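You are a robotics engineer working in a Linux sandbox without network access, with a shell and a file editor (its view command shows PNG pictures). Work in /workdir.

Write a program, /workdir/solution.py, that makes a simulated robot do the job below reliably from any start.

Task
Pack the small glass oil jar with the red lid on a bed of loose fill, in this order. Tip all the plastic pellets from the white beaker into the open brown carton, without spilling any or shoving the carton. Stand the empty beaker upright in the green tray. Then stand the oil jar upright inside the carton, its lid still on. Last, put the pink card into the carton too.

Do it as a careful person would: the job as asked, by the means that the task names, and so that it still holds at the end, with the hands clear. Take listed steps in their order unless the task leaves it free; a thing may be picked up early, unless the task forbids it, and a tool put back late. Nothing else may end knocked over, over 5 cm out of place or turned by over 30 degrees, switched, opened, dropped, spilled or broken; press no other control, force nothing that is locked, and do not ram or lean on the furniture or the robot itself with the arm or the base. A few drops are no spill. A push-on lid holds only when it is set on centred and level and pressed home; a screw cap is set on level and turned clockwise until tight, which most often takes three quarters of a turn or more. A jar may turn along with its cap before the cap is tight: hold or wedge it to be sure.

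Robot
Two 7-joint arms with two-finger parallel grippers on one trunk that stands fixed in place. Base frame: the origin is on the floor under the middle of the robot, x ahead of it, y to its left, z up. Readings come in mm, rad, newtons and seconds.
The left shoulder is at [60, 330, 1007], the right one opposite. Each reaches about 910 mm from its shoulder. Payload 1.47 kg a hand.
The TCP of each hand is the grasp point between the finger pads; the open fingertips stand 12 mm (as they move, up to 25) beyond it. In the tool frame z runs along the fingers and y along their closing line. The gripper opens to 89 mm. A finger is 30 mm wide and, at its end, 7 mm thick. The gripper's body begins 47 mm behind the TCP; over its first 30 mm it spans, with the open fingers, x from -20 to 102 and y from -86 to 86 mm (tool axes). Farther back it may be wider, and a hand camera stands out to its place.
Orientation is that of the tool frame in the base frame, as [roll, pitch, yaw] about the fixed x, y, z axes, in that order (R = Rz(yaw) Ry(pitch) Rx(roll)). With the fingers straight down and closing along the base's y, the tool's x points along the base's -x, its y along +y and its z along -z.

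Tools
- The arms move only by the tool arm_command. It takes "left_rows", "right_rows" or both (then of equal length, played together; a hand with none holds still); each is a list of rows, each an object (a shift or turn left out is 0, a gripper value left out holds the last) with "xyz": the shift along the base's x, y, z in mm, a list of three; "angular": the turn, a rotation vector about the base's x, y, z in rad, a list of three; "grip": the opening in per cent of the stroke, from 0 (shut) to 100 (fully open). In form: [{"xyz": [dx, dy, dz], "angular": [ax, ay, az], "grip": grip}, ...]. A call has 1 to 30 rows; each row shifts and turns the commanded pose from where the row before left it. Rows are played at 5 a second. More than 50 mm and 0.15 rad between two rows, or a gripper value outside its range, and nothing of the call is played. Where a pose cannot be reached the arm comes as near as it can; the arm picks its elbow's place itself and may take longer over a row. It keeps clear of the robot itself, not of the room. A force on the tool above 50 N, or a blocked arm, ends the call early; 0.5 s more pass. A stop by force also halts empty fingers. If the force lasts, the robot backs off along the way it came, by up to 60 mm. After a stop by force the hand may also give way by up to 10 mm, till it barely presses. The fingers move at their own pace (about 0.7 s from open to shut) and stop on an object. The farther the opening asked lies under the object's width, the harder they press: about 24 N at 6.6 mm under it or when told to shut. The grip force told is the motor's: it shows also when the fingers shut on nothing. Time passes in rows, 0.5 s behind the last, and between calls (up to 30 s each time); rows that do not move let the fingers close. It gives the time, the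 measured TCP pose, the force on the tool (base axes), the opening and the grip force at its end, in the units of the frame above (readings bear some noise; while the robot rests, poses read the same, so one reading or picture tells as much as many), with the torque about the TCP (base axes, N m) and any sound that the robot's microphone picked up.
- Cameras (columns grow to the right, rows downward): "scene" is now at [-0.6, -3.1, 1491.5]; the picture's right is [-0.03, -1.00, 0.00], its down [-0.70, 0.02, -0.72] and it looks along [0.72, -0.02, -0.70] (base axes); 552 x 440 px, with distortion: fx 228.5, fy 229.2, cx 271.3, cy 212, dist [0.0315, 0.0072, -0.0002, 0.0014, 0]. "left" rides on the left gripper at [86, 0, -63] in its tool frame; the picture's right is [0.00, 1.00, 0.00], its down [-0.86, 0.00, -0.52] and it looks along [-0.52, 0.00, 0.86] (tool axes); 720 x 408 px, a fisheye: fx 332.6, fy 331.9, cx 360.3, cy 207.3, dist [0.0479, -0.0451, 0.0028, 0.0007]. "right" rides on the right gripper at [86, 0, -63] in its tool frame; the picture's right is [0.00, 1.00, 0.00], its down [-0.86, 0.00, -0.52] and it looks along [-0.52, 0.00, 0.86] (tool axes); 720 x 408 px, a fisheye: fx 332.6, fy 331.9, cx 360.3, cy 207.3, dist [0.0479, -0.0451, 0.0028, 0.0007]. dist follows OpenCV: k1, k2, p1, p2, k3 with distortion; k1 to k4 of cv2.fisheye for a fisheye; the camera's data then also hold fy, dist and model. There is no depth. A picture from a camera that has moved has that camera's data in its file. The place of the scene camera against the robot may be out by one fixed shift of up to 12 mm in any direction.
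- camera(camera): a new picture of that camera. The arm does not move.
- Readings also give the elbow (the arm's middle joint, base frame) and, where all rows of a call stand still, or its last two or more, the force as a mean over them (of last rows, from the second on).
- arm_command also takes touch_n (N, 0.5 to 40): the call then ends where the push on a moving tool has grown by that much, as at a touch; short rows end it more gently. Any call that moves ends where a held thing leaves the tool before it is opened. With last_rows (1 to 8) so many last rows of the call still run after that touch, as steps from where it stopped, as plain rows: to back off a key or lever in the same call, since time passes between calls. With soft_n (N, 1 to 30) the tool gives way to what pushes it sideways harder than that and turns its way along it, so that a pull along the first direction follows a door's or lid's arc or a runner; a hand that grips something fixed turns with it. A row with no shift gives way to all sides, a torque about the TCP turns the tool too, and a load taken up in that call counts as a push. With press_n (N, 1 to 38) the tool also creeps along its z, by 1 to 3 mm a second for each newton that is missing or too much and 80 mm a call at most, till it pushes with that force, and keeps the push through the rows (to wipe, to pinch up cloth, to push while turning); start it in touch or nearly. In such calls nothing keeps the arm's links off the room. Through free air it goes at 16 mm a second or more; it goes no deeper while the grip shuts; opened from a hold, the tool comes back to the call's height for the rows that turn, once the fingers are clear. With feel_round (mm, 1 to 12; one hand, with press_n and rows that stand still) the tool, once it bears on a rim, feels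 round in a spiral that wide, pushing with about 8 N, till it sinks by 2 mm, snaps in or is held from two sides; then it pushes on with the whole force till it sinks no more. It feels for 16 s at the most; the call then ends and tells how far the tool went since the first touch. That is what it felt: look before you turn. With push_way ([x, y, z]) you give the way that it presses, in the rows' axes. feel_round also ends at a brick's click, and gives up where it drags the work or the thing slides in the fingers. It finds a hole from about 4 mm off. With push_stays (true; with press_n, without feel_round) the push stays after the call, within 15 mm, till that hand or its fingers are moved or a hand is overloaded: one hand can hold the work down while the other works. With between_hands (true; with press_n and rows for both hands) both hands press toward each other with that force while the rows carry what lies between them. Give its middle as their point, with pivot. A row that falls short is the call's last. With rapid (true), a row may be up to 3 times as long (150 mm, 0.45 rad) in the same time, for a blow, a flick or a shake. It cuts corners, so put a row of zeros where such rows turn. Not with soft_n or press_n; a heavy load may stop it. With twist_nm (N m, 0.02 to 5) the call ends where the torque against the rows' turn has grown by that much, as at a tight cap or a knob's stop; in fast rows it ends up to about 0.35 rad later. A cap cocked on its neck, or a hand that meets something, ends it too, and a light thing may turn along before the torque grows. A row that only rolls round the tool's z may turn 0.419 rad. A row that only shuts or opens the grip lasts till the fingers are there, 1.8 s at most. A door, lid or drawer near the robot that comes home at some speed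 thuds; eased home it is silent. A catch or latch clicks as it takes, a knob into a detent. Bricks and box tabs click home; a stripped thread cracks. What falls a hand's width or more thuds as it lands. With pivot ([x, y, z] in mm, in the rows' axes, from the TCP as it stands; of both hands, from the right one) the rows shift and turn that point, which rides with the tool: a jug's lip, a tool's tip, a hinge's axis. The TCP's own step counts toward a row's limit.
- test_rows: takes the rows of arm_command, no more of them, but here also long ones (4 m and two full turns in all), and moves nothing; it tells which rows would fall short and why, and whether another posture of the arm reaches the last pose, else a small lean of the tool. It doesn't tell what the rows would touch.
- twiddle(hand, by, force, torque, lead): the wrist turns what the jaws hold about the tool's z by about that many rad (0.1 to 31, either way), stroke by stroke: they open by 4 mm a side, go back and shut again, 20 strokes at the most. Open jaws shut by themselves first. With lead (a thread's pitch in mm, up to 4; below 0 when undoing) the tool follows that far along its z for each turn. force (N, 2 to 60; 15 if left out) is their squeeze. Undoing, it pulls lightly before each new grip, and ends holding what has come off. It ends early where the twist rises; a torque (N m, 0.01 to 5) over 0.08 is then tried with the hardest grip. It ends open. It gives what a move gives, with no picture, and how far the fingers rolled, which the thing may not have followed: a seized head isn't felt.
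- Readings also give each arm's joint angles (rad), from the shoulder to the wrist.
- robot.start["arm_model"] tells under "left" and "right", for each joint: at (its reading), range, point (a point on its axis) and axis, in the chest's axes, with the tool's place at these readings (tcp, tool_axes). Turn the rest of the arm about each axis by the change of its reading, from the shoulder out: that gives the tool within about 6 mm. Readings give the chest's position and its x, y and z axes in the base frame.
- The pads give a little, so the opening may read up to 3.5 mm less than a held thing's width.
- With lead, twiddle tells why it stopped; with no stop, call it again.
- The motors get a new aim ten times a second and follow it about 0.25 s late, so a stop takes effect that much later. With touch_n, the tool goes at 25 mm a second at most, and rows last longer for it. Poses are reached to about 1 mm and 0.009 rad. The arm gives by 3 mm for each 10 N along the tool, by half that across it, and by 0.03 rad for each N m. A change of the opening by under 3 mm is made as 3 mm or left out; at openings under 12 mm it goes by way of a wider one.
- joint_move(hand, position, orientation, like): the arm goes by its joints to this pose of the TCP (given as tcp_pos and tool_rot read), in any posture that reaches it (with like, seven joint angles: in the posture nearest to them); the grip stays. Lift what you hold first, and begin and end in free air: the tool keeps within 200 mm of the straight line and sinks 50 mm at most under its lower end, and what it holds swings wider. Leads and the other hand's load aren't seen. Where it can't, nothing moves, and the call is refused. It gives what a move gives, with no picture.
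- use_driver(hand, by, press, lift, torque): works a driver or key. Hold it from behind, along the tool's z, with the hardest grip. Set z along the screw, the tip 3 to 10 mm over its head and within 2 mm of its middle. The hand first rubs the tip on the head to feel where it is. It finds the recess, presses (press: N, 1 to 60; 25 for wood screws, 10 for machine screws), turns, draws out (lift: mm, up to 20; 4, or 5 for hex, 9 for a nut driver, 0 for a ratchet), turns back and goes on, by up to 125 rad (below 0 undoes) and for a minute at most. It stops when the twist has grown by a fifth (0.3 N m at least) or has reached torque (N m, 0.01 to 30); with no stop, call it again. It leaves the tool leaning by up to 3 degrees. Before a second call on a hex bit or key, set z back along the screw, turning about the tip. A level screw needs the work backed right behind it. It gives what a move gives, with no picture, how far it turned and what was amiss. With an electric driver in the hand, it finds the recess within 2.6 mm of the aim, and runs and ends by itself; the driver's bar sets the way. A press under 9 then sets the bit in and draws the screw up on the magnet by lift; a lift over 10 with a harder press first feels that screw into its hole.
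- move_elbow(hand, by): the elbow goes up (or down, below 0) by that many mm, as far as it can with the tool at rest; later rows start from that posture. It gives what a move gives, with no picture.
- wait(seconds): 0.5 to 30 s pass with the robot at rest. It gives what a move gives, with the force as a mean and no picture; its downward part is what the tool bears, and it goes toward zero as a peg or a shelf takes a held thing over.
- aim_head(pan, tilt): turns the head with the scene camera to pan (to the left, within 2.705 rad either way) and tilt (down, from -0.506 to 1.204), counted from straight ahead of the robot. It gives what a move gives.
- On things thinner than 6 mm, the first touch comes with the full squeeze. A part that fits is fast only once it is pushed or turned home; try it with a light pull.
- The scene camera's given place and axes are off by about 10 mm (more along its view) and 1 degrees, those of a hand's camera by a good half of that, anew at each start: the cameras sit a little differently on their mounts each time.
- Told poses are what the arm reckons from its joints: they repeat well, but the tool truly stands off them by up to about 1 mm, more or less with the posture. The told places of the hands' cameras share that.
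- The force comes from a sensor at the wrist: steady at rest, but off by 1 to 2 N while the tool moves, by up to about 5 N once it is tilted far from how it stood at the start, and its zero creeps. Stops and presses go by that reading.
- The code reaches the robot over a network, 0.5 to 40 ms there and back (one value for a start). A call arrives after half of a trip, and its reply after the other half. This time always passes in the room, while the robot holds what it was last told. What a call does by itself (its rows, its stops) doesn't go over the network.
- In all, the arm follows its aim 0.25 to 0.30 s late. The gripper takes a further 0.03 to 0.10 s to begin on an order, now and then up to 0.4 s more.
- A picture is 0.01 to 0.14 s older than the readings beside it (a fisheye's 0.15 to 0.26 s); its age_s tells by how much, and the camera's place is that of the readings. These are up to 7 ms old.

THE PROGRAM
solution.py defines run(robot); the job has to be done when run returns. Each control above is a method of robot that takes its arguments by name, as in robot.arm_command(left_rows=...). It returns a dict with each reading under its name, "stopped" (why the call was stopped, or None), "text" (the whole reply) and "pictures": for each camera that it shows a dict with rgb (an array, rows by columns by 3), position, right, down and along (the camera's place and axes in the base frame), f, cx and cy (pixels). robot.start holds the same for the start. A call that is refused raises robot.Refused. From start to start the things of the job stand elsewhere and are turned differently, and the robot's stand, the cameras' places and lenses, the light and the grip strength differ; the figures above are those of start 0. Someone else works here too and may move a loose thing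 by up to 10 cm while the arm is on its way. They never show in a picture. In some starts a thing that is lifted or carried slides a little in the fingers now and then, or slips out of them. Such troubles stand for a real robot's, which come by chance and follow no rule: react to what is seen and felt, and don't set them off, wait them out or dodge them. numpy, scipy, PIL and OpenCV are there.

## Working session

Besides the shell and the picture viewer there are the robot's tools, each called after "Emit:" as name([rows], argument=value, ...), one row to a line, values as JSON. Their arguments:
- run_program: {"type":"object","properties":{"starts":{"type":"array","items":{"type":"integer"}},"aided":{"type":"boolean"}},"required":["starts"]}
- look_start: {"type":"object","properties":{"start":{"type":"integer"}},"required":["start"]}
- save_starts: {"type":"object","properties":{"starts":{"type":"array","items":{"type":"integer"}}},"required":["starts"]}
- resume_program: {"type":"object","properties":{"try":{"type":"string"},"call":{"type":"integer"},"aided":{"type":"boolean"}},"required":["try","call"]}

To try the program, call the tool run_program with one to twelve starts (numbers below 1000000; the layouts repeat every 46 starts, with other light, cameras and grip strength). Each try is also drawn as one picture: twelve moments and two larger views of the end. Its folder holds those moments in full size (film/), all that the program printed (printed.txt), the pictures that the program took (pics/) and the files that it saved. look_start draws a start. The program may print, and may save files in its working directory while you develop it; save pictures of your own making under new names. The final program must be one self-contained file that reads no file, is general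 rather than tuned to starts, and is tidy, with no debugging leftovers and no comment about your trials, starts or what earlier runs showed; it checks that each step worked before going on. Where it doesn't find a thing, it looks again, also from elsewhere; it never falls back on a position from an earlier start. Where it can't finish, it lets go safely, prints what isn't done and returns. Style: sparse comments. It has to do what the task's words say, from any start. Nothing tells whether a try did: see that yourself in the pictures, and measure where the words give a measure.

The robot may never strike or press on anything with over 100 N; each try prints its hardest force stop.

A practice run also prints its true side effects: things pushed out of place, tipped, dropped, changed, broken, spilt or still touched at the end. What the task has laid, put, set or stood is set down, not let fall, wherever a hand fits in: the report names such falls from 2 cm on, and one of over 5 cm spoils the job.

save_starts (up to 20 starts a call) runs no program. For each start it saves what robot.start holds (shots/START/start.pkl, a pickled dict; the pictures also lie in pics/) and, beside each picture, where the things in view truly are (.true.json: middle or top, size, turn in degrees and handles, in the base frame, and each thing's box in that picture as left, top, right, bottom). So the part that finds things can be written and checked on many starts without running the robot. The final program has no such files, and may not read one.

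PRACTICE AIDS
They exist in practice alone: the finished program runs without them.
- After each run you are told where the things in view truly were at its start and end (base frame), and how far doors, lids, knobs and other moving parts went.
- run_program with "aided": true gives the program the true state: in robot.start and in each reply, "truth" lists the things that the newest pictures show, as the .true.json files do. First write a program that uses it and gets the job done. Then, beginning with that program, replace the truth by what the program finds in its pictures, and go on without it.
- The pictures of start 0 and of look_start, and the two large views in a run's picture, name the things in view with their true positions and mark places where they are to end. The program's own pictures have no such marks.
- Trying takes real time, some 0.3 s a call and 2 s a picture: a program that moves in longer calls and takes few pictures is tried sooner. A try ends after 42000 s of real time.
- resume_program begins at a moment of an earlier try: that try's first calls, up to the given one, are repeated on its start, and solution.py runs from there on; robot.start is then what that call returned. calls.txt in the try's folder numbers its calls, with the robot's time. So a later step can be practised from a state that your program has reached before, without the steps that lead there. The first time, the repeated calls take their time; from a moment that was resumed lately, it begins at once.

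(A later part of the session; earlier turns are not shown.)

```bash
cd /workdir; mkdir -p dev; cat > dev/lay.py <<'E'
import json,pickle,glob
for s in range(52):
    T={}
    for c in ('scene','left','right'):
        for t in json.load(open(f'shots/{s}/pics/000_{c}.true.json'))['things']: T.setdefault(t['name'],t)
    d=pickle.load(open(f'shots/{s}/start.pkl','rb'))
    print(s,'L',d['left_tcp_pos'],'R',d['right_tcp_pos'],d['head pan, tilt'],d['chest position'])
    for n,t in sorted(T.items()):
        print('   %-15s'%n,[int(x) for x in t['centre']],[int(x) for x in t['size']],t['yaw'],t['tilt'],t['foot_top_z'],{k:v for k,v in t.items() if k not in('name','centre','size','yaw','tilt','foot_top_z','box')})
E
python3 dev/lay.py
```

```text
0 L [369.6, 129.1, 1141.5] R [356.6, -161.3, 1220.4] [-0.031, 0.77] [0.0, -0.0, 1006.9]
   lot card        [591, -205, 721] [127, 76, 2] -41.0 0 [720.0, 722.0] {}
   oil jar         [694, 299, 782] [56, 55, 125] 63.0 0 [720.0, 845.0] {}
   packing carton  [508, 130, 780] [280, 200, 120] -138.0 0 [720.0, 840.0] {}
   pellet beaker   [657, -101, 785] [90, 88, 130] 110.0 0 [720.0, 850.0] {}
   tray            [803, -330, 737] [240, 170, 35] 161.0 0 [720.0, 755.0] {}
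1 L [312.8, 236.6, 1156.1] R [318.0, -38.5, 1217.0] [0.197, 0.97] [-0.1, 0.0, 1007.0]
   lot card        [509, -14, 721] [127, 76, 2] -135.0 0 [720.0, 722.0] {}
   oil jar         [741, 369, 782] [56, 55, 125] -30.0 0 [720.0, 845.0] {}
   packing carton  [469, 206, 780] [280, 200, 120] -122.0 0 [720.0, 840.0] {}
   pellet beaker   [666, 28, 785] [90, 88, 130] 16.0 0 [720.0, 850.0] {}
   tray            [784, -252, 737] [240, 170, 35] 102.0 0 [720.0, 755.0] {}
2 L [367.5, 134.6, 1139.9] R [342.5, -189.7, 1185.4] [0.108, 1.004] [0.0, -0.1, 1006.8]
   lot card        [591, -199, 721] [127, 76, 2] -37.0 0 [720.0, 722.0] {}
   oil jar         [636, 368, 782] [56, 55, 125] 0.0 0 [720.0, 845.0] {}
   packing carton  [542, 91, 780] [280, 200, 120] -11.0 0 [720.0, 840.0] {}
   pellet beaker   [692, -154, 785] [90, 88, 130] -120.0 0 [720.0, 850.0] {}
   tray            [805, -407, 737] [240, 170, 35] 152.0 0 [720.0, 755.0] {}
3 L [343.4, 187.9, 1207.1] R [367.7, -135.6, 1178.4] [0.175, 1.038] [-0.2, -0.0, 1006.9]
   lot card        [482, -162, 721] [127, 76, 2] 111.0 0 [720.0, 722.0] {}
   oil jar         [652, 349, 782] [56, 55, 125] -125.0 0 [720.0, 845.0] {}
   packing carton  [532, 117, 780] [280, 200, 120] -138.0 0 [720.0, 840.0] {}
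   pellet beaker   [629, -59, 785] [90, 88, 130] 101.0 0 [720.0, 850.0] {}
   tray            [759, -356, 737] [240, 170, 35] 154.0 0 [720.0, 755.0] {}
4 L [346.7, 181.3, 1127.7] R [387.3, -58.0, 1188.7] [0.202, 1.089] [-0.1, -0.1, 1007.1]
   lot card        [690, -150, 721] [127, 76, 2] -147.0 0 [720.0, 722.0] {}
   oil jar         [631, 500, 782] [56, 55, 125] 22.0 0 [720.0, 845.0] {}
   packing carton  [475, 205, 780] [280, 200, 120] -116.0 0 [720.0, 840.0] {}
   pellet beaker   [639, 34, 785] [90, 88, 130] 103.0 0 [720.0, 850.0] {}
   tray            [854, -317, 737] [240, 170, 35] 45.0 0 [720.0, 755.0] {}
5 L [361.9, 147.8, 1208.3] R [360.3, -153.0, 1186.6] [0.012, 0.827] [0.2, -0.0, 1006.8]
   lot card        [607, -178, 721] [127, 76, 2] -2.0 0 [720.0, 722.0] {}
   oil jar         [733, 329, 782] [56, 55, 125] -83.0 0 [720.0, 845.0] {}
   packing carton  [436, 22, 780] [280, 200, 120] -51.0 0 [720.0, 840.0] {}
   pellet beaker   [679, -45, 785] [90, 88, 130] -58.0 0 [720.0, 850.0] {}
   tray            [793, -315, 737] [240, 170, 35] 158.0 0 [720.0, 755.0] {}
6 L [366.4, 138.0, 1146.2] R [346.8, -182.2, 1127.0] [0.007, 1.047] [-0.0, 0.0, 1007.1]
   lid             [535, 286, 849] [51, 51, 8] -33.0 0 [845.0, 853.0] {}
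   lot card        [509, -148, 721] [127, 76, 2] -152.0 0 [720.0, 722.0] {}
   oil jar         [535, 286, 782] [56, 55, 125] -33.0 0 [720.0, 845.0] {}
   packing carton  [407, 84, 780] [280, 200, 120] -97.0 0 [720.0, 840.0] {}
   pellet beaker   [629, -230, 785] [90, 88, 130] 172.0 0 [720.0, 850.0] {}
   tray            [860, -455, 737] [240, 170, 35] -67.0 0 [720.0, 755.0] {}
7 L [340.2, 193.7, 1199.3] R [375.4, -113.3, 1167.8] [0.18, 0.862] [0.2, 0.0, 1007.0]
   lot card        [597, -181, 721] [127, 76, 2] 164.0 0 [720.0, 722.0] {}
   oil jar         [650, 313, 782] [56, 55, 125] -121.0 0 [720.0, 845.0] {}
   packing carton  [462, 202, 780] [280, 200, 120] -137.0 0 [720.0, 840.0] {}
   pellet beaker   [639, -54, 785] [90, 88, 130] -141.0 0 [720.0, 850.0] {}
   tray            [782, -317, 737] [240, 170, 35] 117.0 0 [720.0, 755.0] {}
8 L [352.5, 171.5, 1141.2] R [362.7, -149.1, 1164.9] [0.262, 0.949] [-0.0, 0.2, 1007.2]
   lot card        [493, -61, 721] [127, 76, 2] -165.0 0 [720.0, 722.0] {}
   oil jar         [691, 338, 782] [56, 55, 125] 130.0 0 [720.0, 845.0] {}
   packing carton  [527, 195, 780] [280, 200, 120] -43.0 0 [720.0, 840.0] {}
   pellet beaker   [602, -147, 785] [90, 88, 130] 13.0 0 [720.0, 850.0] {}
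   tray            [823, -295, 737] [240, 170, 35] 133.0 0 [720.0, 755.0] {}
9 L [373.0, 119.0, 1145.2] R [350.0, -176.6, 1153.6] [-0.026, 0.974] [-0.1, -0.2, 1007.1]
   lot card        [575, -231, 721] [127, 76, 2] -107.0 0 [720.0, 722.0] {}
   oil jar         [745, 279, 782] [56, 55, 125] 73.0 0 [720.0, 845.0] {}
   packing carton  [474, 52, 780] [280, 200, 120] 43.0 0 [720.0, 840.0] {}
   pellet beaker   [726, -166, 785] [90, 88, 130] 48.0 0 [720.0, 850.0] {}
   tray            [856, -455, 737] [240, 170, 35] -133.0 0 [720.0, 755.0] {}
10 L [376.5, 107.4, 1213.4] R [355.2, -165.9, 1147.1] [0.178, 0.803] [0.2, 0.0, 1007.0]
   lot card        [511, -187, 721] [127, 76, 2] 135.0 0 [720.0, 722.0] {}
   oil jar         [650, 301, 782] [56, 55, 125] -113.0 0 [720.0, 845.0] {}
   packing carton  [511, 89, 780] [280, 200, 120] 126.0 0 [720.0, 840.0] {}
   pellet beaker   [685, -174, 785] [90, 88, 130] -10.0 0 [720.0, 850.0] {}
   tray            [796, -433, 737] [240, 170, 35] -50.0 0 [720.0, 755.0] {}
11 L [332.9, 206.0, 1189.4] R [383.2, -79.7, 1213.1] [0.093, 0.923] [0.1, -0.1, 1006.9]
   lot card        [509, -85, 721] [127, 76, 2] -135.0 0 [720.0, 722.0] {}
   oil jar         [614, 405, 782] [56, 55, 125] 84.0 0 [720.0, 845.0] {}
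   packing carton  [570, 151, 780] [280, 200, 120] -42.0 0 [720.0, 840.0] {}
   pellet beaker   [695, -46, 785] [90, 88, 130] 45.0 0 [720.0, 850.0] {}
   tray            [781, -280, 737] [240, 170, 35] 120.0 0 [720.0, 755.0] {}
12 L [364.3, 143.5, 1147.7] R [367.6, -133.3, 1161.6] [0.094, 1.072] [0.1, -0.1, 1007.0]
   lot card        [617, -192, 721] [127, 76, 2] 155.0 0 [720.0, 722.0] {}
   oil jar         [715, 285, 782] [56, 55, 125] -69.0 0 [720.0, 845.0] {}
   packing carton  [451, 74, 780] [280, 200, 120] -124.0 0 [720.0, 840.0] {}
   pellet beaker   [735, -124, 785] [90, 88, 130] -147.0 0 [720.0, 850.0] {}
   tray            [799, -304, 737] [240, 170, 35] -135.0 0 [720.0, 755.0] {}
13 L [353.5, 168.5, 1218.8] R [374.1, -114.8, 1209.9] [0.127, 0.866] [0.2, 0.1, 1006.9]
   lot card        [535, -152, 721] [127, 76, 2] 129.0 0 [720.0, 722.0] {}
   oil jar         [641, 244, 782] [56, 55, 125] 168.0 0 [720.0, 845.0] {}
   packing carton  [401, 132, 780] [280, 200, 120] -130.0 0 [720.0, 840.0] {}
   pellet beaker   [588, -3, 785] [90, 88, 130] 51.0 0 [720.0, 850.0] {}
   tray            [835, -367, 737] [240, 170, 35] 134.0 0 [720.0, 755.0] {}
14 L [372.2, 121.7, 1145.3] R [363.0, -147.0, 1148.4] [0.077, 0.846] [0.1, 0.1, 1007.0]
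   lot card        [566, -164, 721] [127, 76, 2] 37.0 0 [720.0, 722.0] {}
   oil jar         [752, 328, 782] [56, 55, 125] -52.0 0 [720.0, 845.0] {}
   packing carton  [491, 39, 780] [280, 200, 120] 22.0 0 [720.0, 840.0] {}
   pellet beaker   [718, -117, 785] [90, 88, 130] -5.0 0 [720.0, 850.0] {}
   tray            [816, -322, 737] [240, 170, 35] -53.0 0 [720.0, 755.0] {}
15 L [338.3, 197.0, 1136.5] R [377.2, -105.2, 1173.0] [-0.084, 0.838] [-0.2, 0.0, 1007.0]
   lot card        [573, -83, 721] [127, 76, 2] 17.0 0 [720.0, 722.0] {}
   oil jar         [752, 384, 782] [56, 55, 125] 22.0 0 [720.0, 845.0] {}
   packing carton  [460, 148, 780] [280, 200, 120] -43.0 0 [720.0, 840.0] {}
   pellet beaker   [703, -147, 785] [90, 88, 130] -23.0 0 [720.0, 850.0] {}
   tray            [838, -317, 737] [240, 170, 35] 123.0 0 [720.0, 755.0] {}
16 L [375.1, 111.6, 1181.2] R [346.6, -182.2, 1211.6] [0.127, 0.812] [0.1, 0.0, 1007.1]
   lot card        [625, -223, 721] [127, 76, 2] 155.0 0 [720.0, 722.0] {}
   oil jar         [692, 244, 782] [56, 55, 125] -115.0 0 [720.0, 845.0] {}
   packing carton  [518, 62, 780] [280, 200, 120] 82.0 0 [720.0, 840.0] {}
   pellet beaker   [704, -131, 785] [90, 88, 130] 26.0 0 [720.0, 850.0] {}
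   tray            [856, -381, 737] [240, 170, 35] 112.0 0 [720.0, 755.0] {}
17 L [361.0, 151.6, 1131.5] R [367.8, -134.8, 1149.6] [-0.134, 1.042] [-0.0, 0.2, 1007.3]
   lot card        [503, -158, 721] [127, 76, 2] 93.0 0 [720.0, 722.0] {}
   oil jar         [666, 361, 782] [56, 55, 125] -98.0 0 [720.0, 845.0] {}
   packing carton  [491, 146, 780] [280, 200, 120] 71.0 0 [720.0, 840.0] {}
   pellet beaker   [615, -72, 785] [90, 88, 130] 164.0 0 [720.0, 850.0] {}
   tray            [791, -371, 737] [240, 170, 35] -63.0 0 [720.0, 755.0] {}
18 L [333.6, 205.4, 1164.7] R [377.8, -101.7, 1207.0] [0.038, 1.073] [0.0, -0.1, 1007.0]
   lot card        [593, -108, 721] [127, 76, 2] -24.0 0 [720.0, 722.0] {}
   oil jar         [753, 449, 782] [56, 55, 125] -86.0 0 [720.0, 845.0] {}
   packing carton  [462, 218, 780] [280, 200, 120] 29.0 0 [720.0, 840.0] {}
   pellet beaker   [636, 95, 785] [90, 88, 130] -136.0 0 [720.0, 850.0] {}
   tray            [836, -260, 737] [240, 170, 35] -32.0 0 [720.0, 755.0] {}
19 L [407.6, 219.9, 1184.3] R [374.8, -113.6, 1176.2] [0.171, 0.902] [-0.1, -0.0, 1007.1]
   lid             [584, 361, 849] [51, 51, 8] -168.0 0 [845.0, 853.0] {}
   lot card        [551, 6, 721] [127, 76, 2] -130.0 0 [720.0, 722.0] {}
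   oil jar         [584, 361, 782] [56, 55, 125] -168.0 0 [720.0, 845.0] {}
   packing carton  [441, 168, 780] [280, 200, 120] -134.0 0 [720.0, 840.0] {}
   pellet beaker   [635, -75, 785] [90, 88, 130] -127.0 0 [720.0, 850.0] {}
   tray            [837, -378, 737] [240, 170, 35] -127.0 0 [720.0, 755.0] {}
20 L [359.8, 155.8, 1136.8] R [376.4, -109.2, 1111.6] [-0.066, 1.047] [-0.1, -0.0, 1006.9]
   lot card        [549, -131, 721] [127, 76, 2] -132.0 0 [720.0, 722.0] {}
   oil jar         [783, 354, 782] [56, 55, 125] -163.0 0 [720.0, 845.0] {}
   packing carton  [417, 151, 780] [280, 200, 120] 42.0 0 [720.0, 840.0] {}
   pellet beaker   [604, 49, 785] [90, 88, 130] 116.0 0 [720.0, 850.0] {}
   tray            [814, -342, 737] [240, 170, 35] 139.0 0 [720.0, 755.0] {}
21 L [366.3, 138.7, 1153.3] R [368.7, -132.4, 1132.4] [-0.124, 0.991] [0.0, -0.1, 1007.1]
   lot card        [634, -206, 721] [127, 76, 2] 82.0 0 [720.0, 722.0] {}
   oil jar         [716, 348, 782] [56, 55, 125] 150.0 0 [720.0, 845.0] {}
   packing carton  [539, 128, 780] [280, 200, 120] -120.0 0 [720.0, 840.0] {}
   pellet beaker   [714, -92, 785] [90, 88, 130] -135.0 0 [720.0, 850.0] {}
   tray            [835, -312, 737] [240, 170, 35] 142.0 0 [720.0, 755.0] {}
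22 L [355.7, 163.9, 1211.3] R [375.7, -112.4, 1151.9] [0.089, 0.932] [0.0, -0.1, 1007.1]
   lot card        [675, -38, 721] [127, 76, 2] -48.0 0 [720.0, 722.0] {}
   oil jar         [723, 357, 782] [56, 55, 125] 83.0 0 [720.0, 845.0] {}
   packing carton  [498, 197, 780] [280, 200, 120] 59.0 0 [720.0, 840.0] {}
   pellet beaker   [589, -189, 785] [90, 88, 130] -119.0 0 [720.0, 850.0] {}
   tray            [782, -317, 737] [240, 170, 35] -18.0 0 [720.0, 755.0] {}
23 L [345.6, 183.8, 1156.4] R [372.1, -121.1, 1219.8] [0.016, 0.99] [0.2, -0.1, 1006.9]
   lot card        [544, -49, 721] [127, 76, 2] -135.0 0 [720.0, 722.0] {}
   oil jar         [761, 306, 782] [56, 55, 125] 140.0 0 [720.0, 845.0] {}
   packing carton  [535, 183, 780] [280, 200, 120] -121.0 0 [720.0, 840.0] {}
   pellet beaker   [630, -173, 785] [90, 88, 130] 151.0 0 [720.0, 850.0] {}
   tray            [799, -233, 737] [240, 170, 35] -135.0 0 [720.0, 755.0] {}
24 L [356.1, 163.3, 1208.1] R [344.3, -186.4, 1178.4] [0.045, 0.911] [-0.0, -0.1, 1007.1]
   lot card        [421, -87, 721] [127, 76, 2] 105.0 0 [720.0, 722.0] {}
   oil jar         [643, 263, 782] [56, 55, 125] -75.0 0 [720.0, 845.0] {}
   packing carton  [535, 126, 780] [280, 200, 120] -39.0 0 [720.0, 840.0] {}
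   pellet beaker   [589, -223, 785] [90, 88, 130] -13.0 0 [720.0, 850.0] {}
   tray            [780, -409, 737] [240, 170, 35] 138.0 0 [720.0, 755.0] {}
25 L [362.5, 147.7, 1189.3] R [370.6, -126.7, 1162.3] [0.201, 1.11] [-0.1, 0.2, 1007.0]
   lot card        [569, -166, 721] [127, 76, 2] 161.0 0 [720.0, 722.0] {}
   oil jar         [601, 344, 782] [56, 55, 125] -59.0 0 [720.0, 845.0] {}
   packing carton  [433, 125, 780] [280, 200, 120] -108.0 0 [720.0, 840.0] {}
   pellet beaker   [697, -94, 785] [90, 88, 130] -105.0 0 [720.0, 850.0] {}
   tray            [764, -269, 737] [240, 170, 35] -135.0 0 [720.0, 755.0] {}
26 L [345.1, 185.2, 1181.5] R [378.8, -101.9, 1181.3] [0.009, 0.836] [0.1, 0.0, 1007.0]
   lot card        [551, -115, 721] [127, 76, 2] -135.0 0 [720.0, 722.0] {}
   oil jar         [630, 359, 782] [56, 55, 125] 159.0 0 [720.0, 845.0] {}
   packing carton  [474, 163, 780] [280, 200, 120] -149.0 0 [720.0, 840.0] {}
   pellet beaker   [653, 4, 785] [90, 88, 130] -74.0 0 [720.0, 850.0] {}
   tray            [759, -307, 737] [240, 170, 35] 133.0 0 [720.0, 755.0] {}
27 L [337.2, 198.5, 1123.0] R [364.7, -590.0, 1178.9] [0.12, 0.78] [-0.1, -0.0, 1006.9]
   lot card        [467, -45, 721] [127, 76, 2] 30.0 0 [720.0, 722.0] {}
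   oil jar         [696, 412, 782] [56, 55, 125] -20.0 0 [720.0, 845.0] {}
   packing carton  [631, 162, 780] [280, 200, 120] -127.0 0 [720.0, 840.0] {}
   pellet beaker   [755, -249, 785] [90, 88, 130] -37.0 0 [720.0, 850.0] {}
   tray            [865, -397, 737] [240, 170, 35] -137.0 0 [720.0, 755.0] {}
28 L [362.6, 147.7, 1118.4] R [359.0, -596.5, 1123.2] [-0.141, 0.857] [0.1, 0.0, 1007.0]
   lot card        [594, -48, 721] [127, 76, 2] 52.0 0 [720.0, 722.0] {}
   oil jar         [701, 335, 782] [56, 55, 125] 118.0 0 [720.0, 845.0] {}
   packing carton  [497, 141, 780] [280, 200, 120] 29.0 0 [720.0, 840.0] {}
   pellet beaker   [715, -190, 785] [90, 88, 130] 49.0 0 [720.0, 850.0] {}
   tray            [849, -421, 737] [240, 170, 35] -36.0 0 [720.0, 755.0] {}
29 L [335.6, 201.3, 1191.4] R [366.4, -137.2, 1157.7] [-0.049, 0.775] [0.0, 0.1, 1007.2]
   lot card        [678, 1, 721] [127, 76, 2] -35.0 0 [720.0, 722.0] {}
   oil jar         [718, 338, 782] [56, 55, 125] -3.0 0 [720.0, 845.0] {}
   packing carton  [478, 112, 780] [280, 200, 120] 41.0 0 [720.0, 840.0] {}
   pellet beaker   [612, -138, 785] [90, 88, 130] 136.0 0 [720.0, 850.0] {}
   tray            [862, -348, 737] [240, 170, 35] 125.0 0 [720.0, 755.0] {}
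30 L [318.8, 227.5, 1163.5] R [378.4, -100.8, 1114.9] [0.208, 1.012] [0.0, 0.0, 1007.1]
   lot card        [543, -116, 721] [127, 76, 2] 131.0 0 [720.0, 722.0] {}
   oil jar         [754, 352, 782] [56, 55, 125] -6.0 0 [720.0, 845.0] {}
   packing carton  [554, 238, 780] [280, 200, 120] 33.0 0 [720.0, 840.0] {}
   pellet beaker   [681, -81, 785] [90, 88, 130] -160.0 0 [720.0, 850.0] {}
   tray            [777, -298, 737] [240, 170, 35] -29.0 0 [720.0, 755.0] {}
31 L [349.8, 175.3, 1212.4] R [374.3, -114.7, 1116.4] [0.133, 0.97] [-0.0, -0.1, 1007.0]
   lot card        [551, -91, 721] [127, 76, 2] -146.0 0 [720.0, 722.0] {}
   oil jar         [762, 332, 782] [56, 55, 125] 133.0 0 [720.0, 845.0] {}
   packing carton  [455, 162, 780] [280, 200, 120] -148.0 0 [720.0, 840.0] {}
   pellet beaker   [675, -10, 785] [90, 88, 130] -113.0 0 [720.0, 850.0] {}
   tray            [831, -330, 737] [240, 170, 35] -49.0 0 [720.0, 755.0] {}
32 L [362.5, 148.1, 1115.9] R [351.5, -172.2, 1176.5] [0.059, 1.096] [-0.1, -0.1, 1006.8]
   lid             [605, 376, 849] [51, 51, 8] 43.0 0 [845.0, 853.0] {}
   lot card        [518, -160, 721] [127, 76, 2] 43.0 0 [720.0, 722.0] {}
   oil jar         [605, 376, 782] [56, 55, 125] 43.0 0 [720.0, 845.0] {}
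   packing carton  [426, 30, 780] [280, 200, 120] 45.0 0 [720.0, 840.0] {}
   pellet beaker   [599, -67, 785] [90, 88, 130] 38.0 0 [720.0, 850.0] {}
   tray            [724, -295, 737] [240, 170, 35] 145.0 0 [720.0, 755.0] {}
33 L [394.6, 241.7, 1204.3] R [353.4, -169.1, 1157.4] [-0.065, 0.953] [0.1, -0.1, 1006.9]
   lid             [518, 335, 849] [51, 51, 8] -137.0 0 [845.0, 853.0] {}
   lot card        [509, -85, 721] [127, 76, 2] -135.0 0 [720.0, 722.0] {}
   oil jar         [518, 335, 782] [56, 55, 125] -137.0 0 [720.0, 845.0] {}
   packing carton  [430, 64, 780] [280, 200, 120] 41.0 0 [720.0, 840.0] {}
   pellet beaker   [615, -18, 785] [90, 88, 130] -118.0 0 [720.0, 850.0] {}
   tray            [711, -236, 737] [240, 170, 35] 145.0 0 [720.0, 755.0] {}
34 L [356.8, 160.2, 1137.0] R [368.3, -134.8, 1215.6] [0.091, 0.785] [-0.1, -0.1, 1006.9]
   lot card        [455, -78, 721] [127, 76, 2] 147.0 0 [720.0, 722.0] {}
   oil jar         [699, 401, 782] [56, 55, 125] -37.0 0 [720.0, 845.0] {}
   packing carton  [514, 190, 780] [280, 200, 120] 146.0 0 [720.0, 840.0] {}
   pellet beaker   [652, -177, 785] [90, 88, 130] -36.0 0 [720.0, 850.0] {}
   tray            [793, -382, 737] [240, 170, 35] 135.0 0 [720.0, 755.0] {}
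35 L [357.0, 162.7, 1146.5] R [361.5, -151.1, 1141.3] [0.014, 0.897] [-0.1, -0.0, 1007.2]
   lot card        [602, -30, 721] [127, 76, 2] -142.0 0 [720.0, 722.0] {}
   oil jar         [703, 274, 782] [56, 55, 125] 45.0 0 [720.0, 845.0] {}
   packing carton  [492, 142, 780] [280, 200, 120] -129.0 0 [720.0, 840.0] {}
   pellet beaker   [655, -141, 785] [90, 88, 130] -151.0 0 [720.0, 850.0] {}
   tray            [865, -326, 737] [240, 170, 35] -63.0 0 [720.0, 755.0] {}
36 L [352.1, 171.3, 1157.4] R [366.9, -135.1, 1199.9] [-0.052, 1.107] [-0.1, 0.1, 1007.1]
   lid             [653, 270, 849] [51, 51, 8] 40.0 0 [845.0, 853.0] {}
   lot card        [549, -219, 721] [127, 76, 2] -27.0 0 [720.0, 722.0] {}
   oil jar         [653, 270, 782] [56, 55, 125] 40.0 0 [720.0, 845.0] {}
   packing carton  [466, 125, 780] [280, 200, 120] -52.0 0 [720.0, 840.0] {}
   pellet beaker   [624, -21, 785] [90, 88, 130] -131.0 0 [720.0, 850.0] {}
   tray            [736, -347, 737] [240, 170, 35] 131.0 0 [720.0, 755.0] {}
37 L [375.2, 112.7, 1156.1] R [331.2, -207.5, 1135.0] [-0.061, 0.911] [-0.0, -0.1, 1007.1]
   lid             [598, 265, 849] [51, 51, 8] 108.0 0 [845.0, 853.0] {}
   lot card        [523, -199, 721] [127, 76, 2] 150.0 0 [720.0, 722.0] {}
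   oil jar         [598, 265, 782] [56, 55, 125] 108.0 0 [720.0, 845.0] {}
   packing carton  [435, 49, 780] [280, 200, 120] -128.0 0 [720.0, 840.0] {}
   pellet beaker   [699, -170, 785] [90, 88, 130] -172.0 0 [720.0, 850.0] {}
   tray            [861, -457, 737] [240, 170, 35] 124.0 0 [720.0, 755.0] {}
38 L [365.5, 140.1, 1169.6] R [360.5, -152.5, 1145.0] [0.14, 0.845] [0.0, -0.1, 1007.1]
   lid             [600, 296, 849] [51, 51, 8] 30.0 0 [845.0, 853.0] {}
   lot card        [577, -189, 721] [127, 76, 2] -68.0 0 [720.0, 722.0] {}
   oil jar         [600, 296, 782] [56, 55, 125] 30.0 0 [720.0, 845.0] {}
   packing carton  [480, 127, 780] [280, 200, 120] -124.0 0 [720.0, 840.0] {}
   pellet beaker   [673, -83, 785] [90, 88, 130] 106.0 0 [720.0, 850.0] {}
   tray            [827, -332, 737] [240, 170, 35] -37.0 0 [720.0, 755.0] {}
39 L [344.1, 185.9, 1126.4] R [382.8, -86.2, 1159.9] [0.215, 0.796] [-0.3, 0.0, 1006.9]
   lot card        [648, -177, 721] [127, 76, 2] -39.0 0 [720.0, 722.0] {}
   oil jar         [660, 430, 782] [56, 55, 125] 43.0 0 [720.0, 845.0] {}
   packing carton  [556, 183, 780] [280, 200, 120] 124.0 0 [720.0, 840.0] {}
   pellet beaker   [458, -7, 785] [90, 88, 130] -128.0 0 [720.0, 850.0] {}
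   tray            [839, -338, 737] [240, 170, 35] 121.0 0 [720.0, 755.0] {}
40 L [356.4, 162.6, 1204.0] R [360.5, -152.7, 1202.5] [-0.119, 0.784] [0.2, 0.1, 1006.7]
   lot card        [445, 3, 721] [127, 76, 2] 146.0 0 [720.0, 722.0] {}
   oil jar         [756, 270, 782] [56, 55, 125] -101.0 0 [720.0, 845.0] {}
   packing carton  [566, 165, 780] [280, 200, 120] 152.0 0 [720.0, 840.0] {}
   pellet beaker   [651, -191, 785] [90, 88, 130] -99.0 0 [720.0, 850.0] {}
   tray            [844, -372, 737] [240, 170, 35] -14.0 0 [720.0, 755.0] {}
41 L [394.7, 241.5, 1114.0] R [385.1, -71.3, 1199.1] [0.159, 0.867] [-0.1, -0.2, 1007.0]
   lot card        [418, 39, 721] [127, 76, 2] 155.0 0 [720.0, 722.0] {}
   oil jar         [689, 459, 782] [56, 55, 125] 172.0 0 [720.0, 845.0] {}
   packing carton  [576, 238, 780] [280, 200, 120] 161.0 0 [720.0, 840.0] {}
   pellet beaker   [625, -167, 785] [90, 88, 130] 65.0 0 [720.0, 850.0] {}
   tray            [805, -263, 737] [240, 170, 35] 136.0 0 [720.0, 755.0] {}
42 L [356.3, 162.6, 1179.4] R [347.5, -180.4, 1136.1] [0.187, 1.031] [-0.1, -0.1, 1007.0]
   lid             [595, 270, 849] [51, 51, 8] -27.0 0 [845.0, 853.0] {}
   lot card        [474, -120, 721] [127, 76, 2] -135.0 0 [720.0, 722.0] {}
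   oil jar         [595, 270, 782] [56, 55, 125] -27.0 0 [720.0, 845.0] {}
   packing carton  [444, 125, 780] [280, 200, 120] -35.0 0 [720.0, 840.0] {}
   pellet beaker   [577, -170, 785] [90, 88, 130] 56.0 0 [720.0, 850.0] {}
   tray            [699, -348, 737] [240, 170, 35] 130.0 0 [720.0, 755.0] {}
43 L [349.0, 177.8, 1212.2] R [359.0, -155.9, 1171.0] [0.23, 0.948] [-0.1, -0.1, 1007.1]
   lot card        [576, -165, 721] [127, 76, 2] -35.0 0 [720.0, 722.0] {}
   oil jar         [656, 250, 782] [56, 55, 125] -60.0 0 [720.0, 845.0] {}
   packing carton  [496, 192, 780] [280, 200, 120] -49.0 0 [720.0, 840.0] {}
   pellet beaker   [637, -42, 785] [90, 88, 130] 180.0 0 [720.0, 850.0] {}
   tray            [766, -295, 737] [240, 170, 35] -17.0 0 [720.0, 755.0] {}
44 L [365.1, 141.0, 1180.3] R [367.4, -135.7, 1163.6] [0.012, 0.902] [0.1, 0.0, 1006.9]
   lot card        [474, -120, 721] [127, 76, 2] -135.0 0 [720.0, 722.0] {}
   oil jar         [668, 236, 782] [56, 55, 125] 123.0 0 [720.0, 845.0] {}
   packing carton  [443, 115, 780] [280, 200, 120] -138.0 0 [720.0, 840.0] {}
   pellet beaker   [608, -130, 785] [90, 88, 130] 3.0 0 [720.0, 850.0] {}
   tray            [756, -312, 737] [240, 170, 35] -50.0 0 [720.0, 755.0] {}
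45 L [336.4, 198.7, 1143.6] R [378.5, -99.4, 1126.1] [0.052, 1.0] [0.0, -0.0, 1007.0]
   lot card        [750, 1, 721] [127, 76, 2] 144.0 0 [720.0, 722.0] {}
   oil jar         [762, 291, 782] [56, 55, 125] -1.0 0 [720.0, 845.0] {}
   packing carton  [588, 140, 780] [280, 200, 120] 32.0 0 [720.0, 840.0] {}
   pellet beaker   [665, -129, 785] [90, 88, 130] 124.0 0 [720.0, 850.0] {}
   tray            [817, -277, 737] [240, 170, 35] -33.0 0 [720.0, 755.0] {}
46 L [358.0, 158.9, 1200.6] R [345.7, -183.3, 1196.0] [0.155, 0.979] [0.0, 0.1, 1007.1]
   lot card        [591, -205, 721] [127, 76, 2] -41.0 0 [720.0, 722.0] {}
   oil jar         [694, 299, 782] [56, 55, 125] 63.0 0 [720.0, 845.0] {}
   packing carton  [508, 130, 780] [280, 200, 120] -138.0 0 [720.0, 840.0] {}
   pellet beaker   [657, -101, 785] [90, 88, 130] 110.0 0 [720.0, 850.0] {}
   tray            [803, -330, 737] [240, 170, 35] 161.0 0 [720.0, 755.0] {}
47 L [345.0, 185.6, 1196.6] R [378.0, -100.7, 1195.3] [-0.049, 0.929] [-0.1, 0.1, 1007.1]
   lot card        [509, -14, 721] [127, 76, 2] -135.0 0 [720.0, 722.0] {}
   oil jar         [741, 369, 782] [56, 55, 125] -30.0 0 [720.0, 845.0] {}
   packing carton  [469, 206, 780] [280, 200, 120] -122.0 0 [720.0, 840.0] {}
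   pellet beaker   [666, 28, 785] [90, 88, 130] 16.0 0 [720.0, 850.0] {}
   tray            [784, -252, 737] [240, 170, 35] 102.0 0 [720.0, 755.0] {}
48 L [364.8, 142.0, 1172.5] R [346.9, -182.1, 1208.4] [-0.122, 0.782] [-0.1, -0.2, 1007.0]
   lot card        [591, -199, 721] [127, 76, 2] -37.0 0 [720.0, 722.0] {}
   oil jar         [636, 368, 782] [56, 55, 125] 0.0 0 [720.0, 845.0] {}
   packing carton  [542, 91, 780] [280, 200, 120] -11.0 0 [720.0, 840.0] {}
   pellet beaker   [692, -154, 785] [90, 88, 130] -120.0 0 [720.0, 850.0] {}
   tray            [805, -407, 737] [240, 170, 35] 152.0 0 [720.0, 755.0] {}
49 L [406.1, 222.9, 1128.6] R [373.6, -118.2, 1144.4] [-0.098, 0.998] [0.1, -0.1, 1007.0]
   lid             [652, 349, 849] [51, 51, 8] -125.0 0 [845.0, 853.0] {}
   lot card        [482, -162, 721] [127, 76, 2] 111.0 0 [720.0, 722.0] {}
   oil jar         [652, 349, 782] [56, 55, 125] -125.0 0 [720.0, 845.0] {}
   packing carton  [532, 117, 780] [280, 200, 120] -138.0 0 [720.0, 840.0] {}
   pellet beaker   [629, -59, 785] [90, 88, 130] 101.0 0 [720.0, 850.0] {}
   tray            [759, -356, 737] [240, 170, 35] 154.0 0 [720.0, 755.0] {}
   work lamp plug  [641, 490, 860] [36, 40, 43] 45.0 90 [840.0, 880.0] {}
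50 L [323.0, 221.3, 1142.9] R [370.0, -128.3, 1205.1] [0.236, 0.885] [0.0, 0.1, 1006.9]
   lot card        [690, -150, 721] [127, 76, 2] -147.0 0 [720.0, 722.0] {}
   oil jar         [631, 500, 782] [56, 55, 125] 22.0 0 [720.0, 845.0] {}
   packing carton  [475, 205, 780] [280, 200, 120] -116.0 0 [720.0, 840.0] {}
   pellet beaker   [639, 34, 785] [90, 88, 130] 103.0 0 [720.0, 850.0] {}
   tray            [854, -317, 737] [240, 170, 35] 45.0 0 [720.0, 755.0] {}
51 L [371.4, 125.1, 1206.7] R [365.2, -141.7, 1206.6] [0.183, 1.026] [-0.1, 0.1, 1007.0]
   lot card        [607, -178, 721] [127, 76, 2] -2.0 0 [720.0, 722.0] {}
   oil jar         [733, 329, 782] [56, 55, 125] -83.0 0 [720.0, 845.0] {}
   packing carton  [436, 22, 780] [280, 200, 120] -51.0 0 [720.0, 840.0] {}
   pellet beaker   [679, -45, 785] [90, 88, 130] -58.0 0 [720.0, 850.0] {}
   tray            [793, -315, 737] [240, 170, 35] 158.0 0 [720.0, 755.0] {}
```

```bash
cd /workdir; cat > dev/mont.py <<'E'
import pickle,sys,numpy as np,cv2
def mont(starts,cam,out,cols=3):
    ims=[]
    for s in starts:
        d=pickle.load(open(f'shots/{s}/start.pkl','rb'))
        im=d['pictures'][cam]['rgb'][:,:,::-1].copy()
        cv2.putText(im,str(s),(5,25),0,0.9,(0,255,255),2)
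        ims.append(im)
    while len(ims)%cols: ims.append(ims[0]*0)
    cv2.imwrite(out,np.vstack([np.hstack(ims[i:i+cols]) for i in range(0,len(ims),cols)]))
for k in range(4):
    mont(range(k*12,k*12+12),'scene',f'dev/m{k}.png',4)
E
python3 dev/mont.py
```

```text
(no output)
```

View /workdir/dev/m0.png

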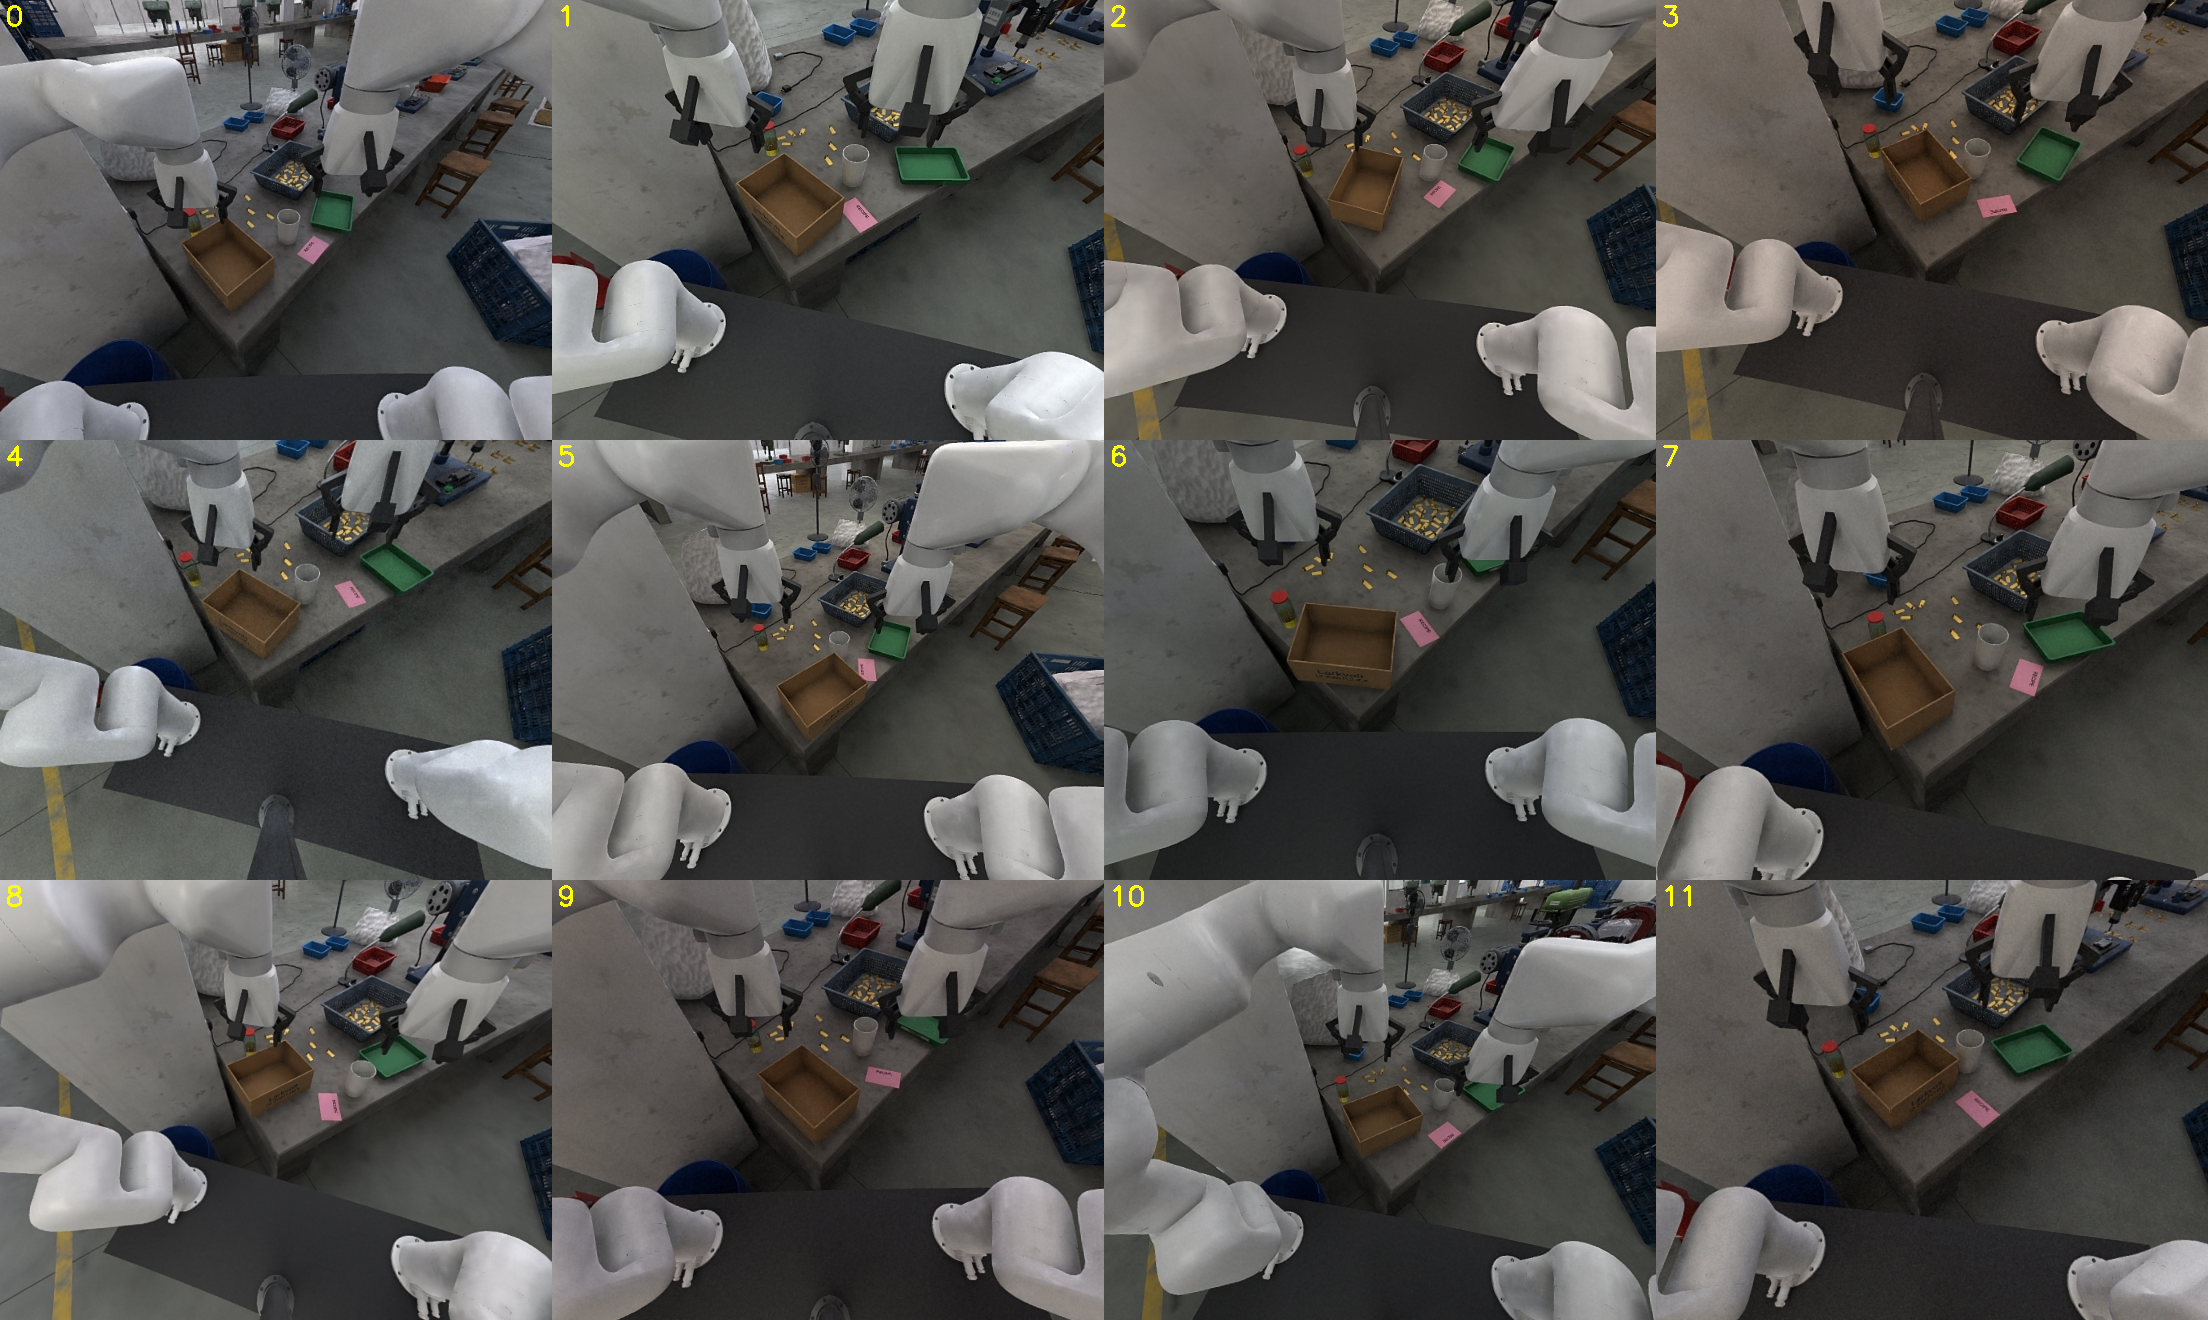

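```bash
cd /workdir; cat > dev/cam.py <<'E'
import numpy as np,cv2,json,pickle
def proj(p,P):
    P=np.asarray(P,float); d=P-np.asarray(p['position'])
    x=d@np.asarray(p['right']);y=d@np.asarray(p['down']);z=d@np.asarray(p['along'])
    k=p['dist']
    if p['model']=='fisheye':
        r=np.hypot(x,y)+1e-9;t=np.arctan2(r,z);t2=t*t
        s=t*(1+t2*(k[0]+t2*(k[1]+t2*(k[2]+t2*k[3]))))/r
        u,v=x*s,y*s
        bad=t>1.35
    else:
        bad=z<1
        z=np.maximum(z,1);a,b=x/z,y/z;r2=a*a+b*b;g=1+r2*(k[0]+r2*(k[1]+r2*k[4]))
        u=a*g+2*k[2]*a*b+k[3]*(r2+2*a*a);v=b*g+k[2]*(r2+2*b*b)+2*k[3]*a*b
    uv=np.stack([p['cx']+p['f']*u,p['cy']+p['fy']*v],-1)
    uv[bad]=-1e4
    return uv
def top(p,z,x0=200,x1=1100,y0=-650,y1=650,s=2.0):
    X,Y=np.meshgrid(np.arange(x1,x0,-s),np.arange(y1,y0,-s),indexing='ij')
    uv=proj(p,np.stack([X,Y,X*0+z],-1)).astype(np.float32)
    return cv2.remap(p['rgb'],uv[...,0],uv[...,1],cv2.INTER_LINEAR)
def load(path):
    p=json.load(open(path[:-4]+'.json')); p['rgb']=cv2.imread(path)[:,:,::-1].copy()
    for k in('position','right','down','along','dist'):p[k]=np.array(p[k],float)
    return p
def start(s): return pickle.load(open(f'/workdir/shots/{s}/start.pkl','rb'))
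def truth(s):
    T={}
    for c in ('scene','left','right'):
        for t in json.load(open(f'/workdir/shots/{s}/pics/000_{c}.true.json'))['things']: T.setdefault(t['name'],t)
    return T
def grid(ims,cols):
    ims=list(ims)
    while len(ims)%cols: ims.append(ims[0]*0)
    return np.vstack([np.hstack(ims[i:i+cols]) for i in range(0,len(ims),cols)])
E
cat > dev/t1.py <<'E'
from cam import *
ims=[]
for s in (0,22,29,39,40,45):
    d=start(s)
    im=top(d['pictures']['scene'],720)[:,:,::-1].copy()
    im=np.clip(im*1.5,0,255).astype(np.uint8)
    for x in range(200,1101,100): cv2.line(im,(0,(1100-x)//2),(8,(1100-x)//2),(0,255,255)); cv2.putText(im,str(x),(10,(1100-x)//2+4),0,.35,(0,255,255))
    for y in range(-600,601,200): cv2.putText(im,str(y),((650-y)//2-10,445),0,.35,(0,255,255))
    cv2.putText(im,str(s),(300,25),0,0.9,(0,255,255),2)
    ims.append(im)
cv2.imwrite('/workdir/dev/o.png',grid(ims,3))
E
cd dev; python3 t1.py
```

```text
(no output)
```

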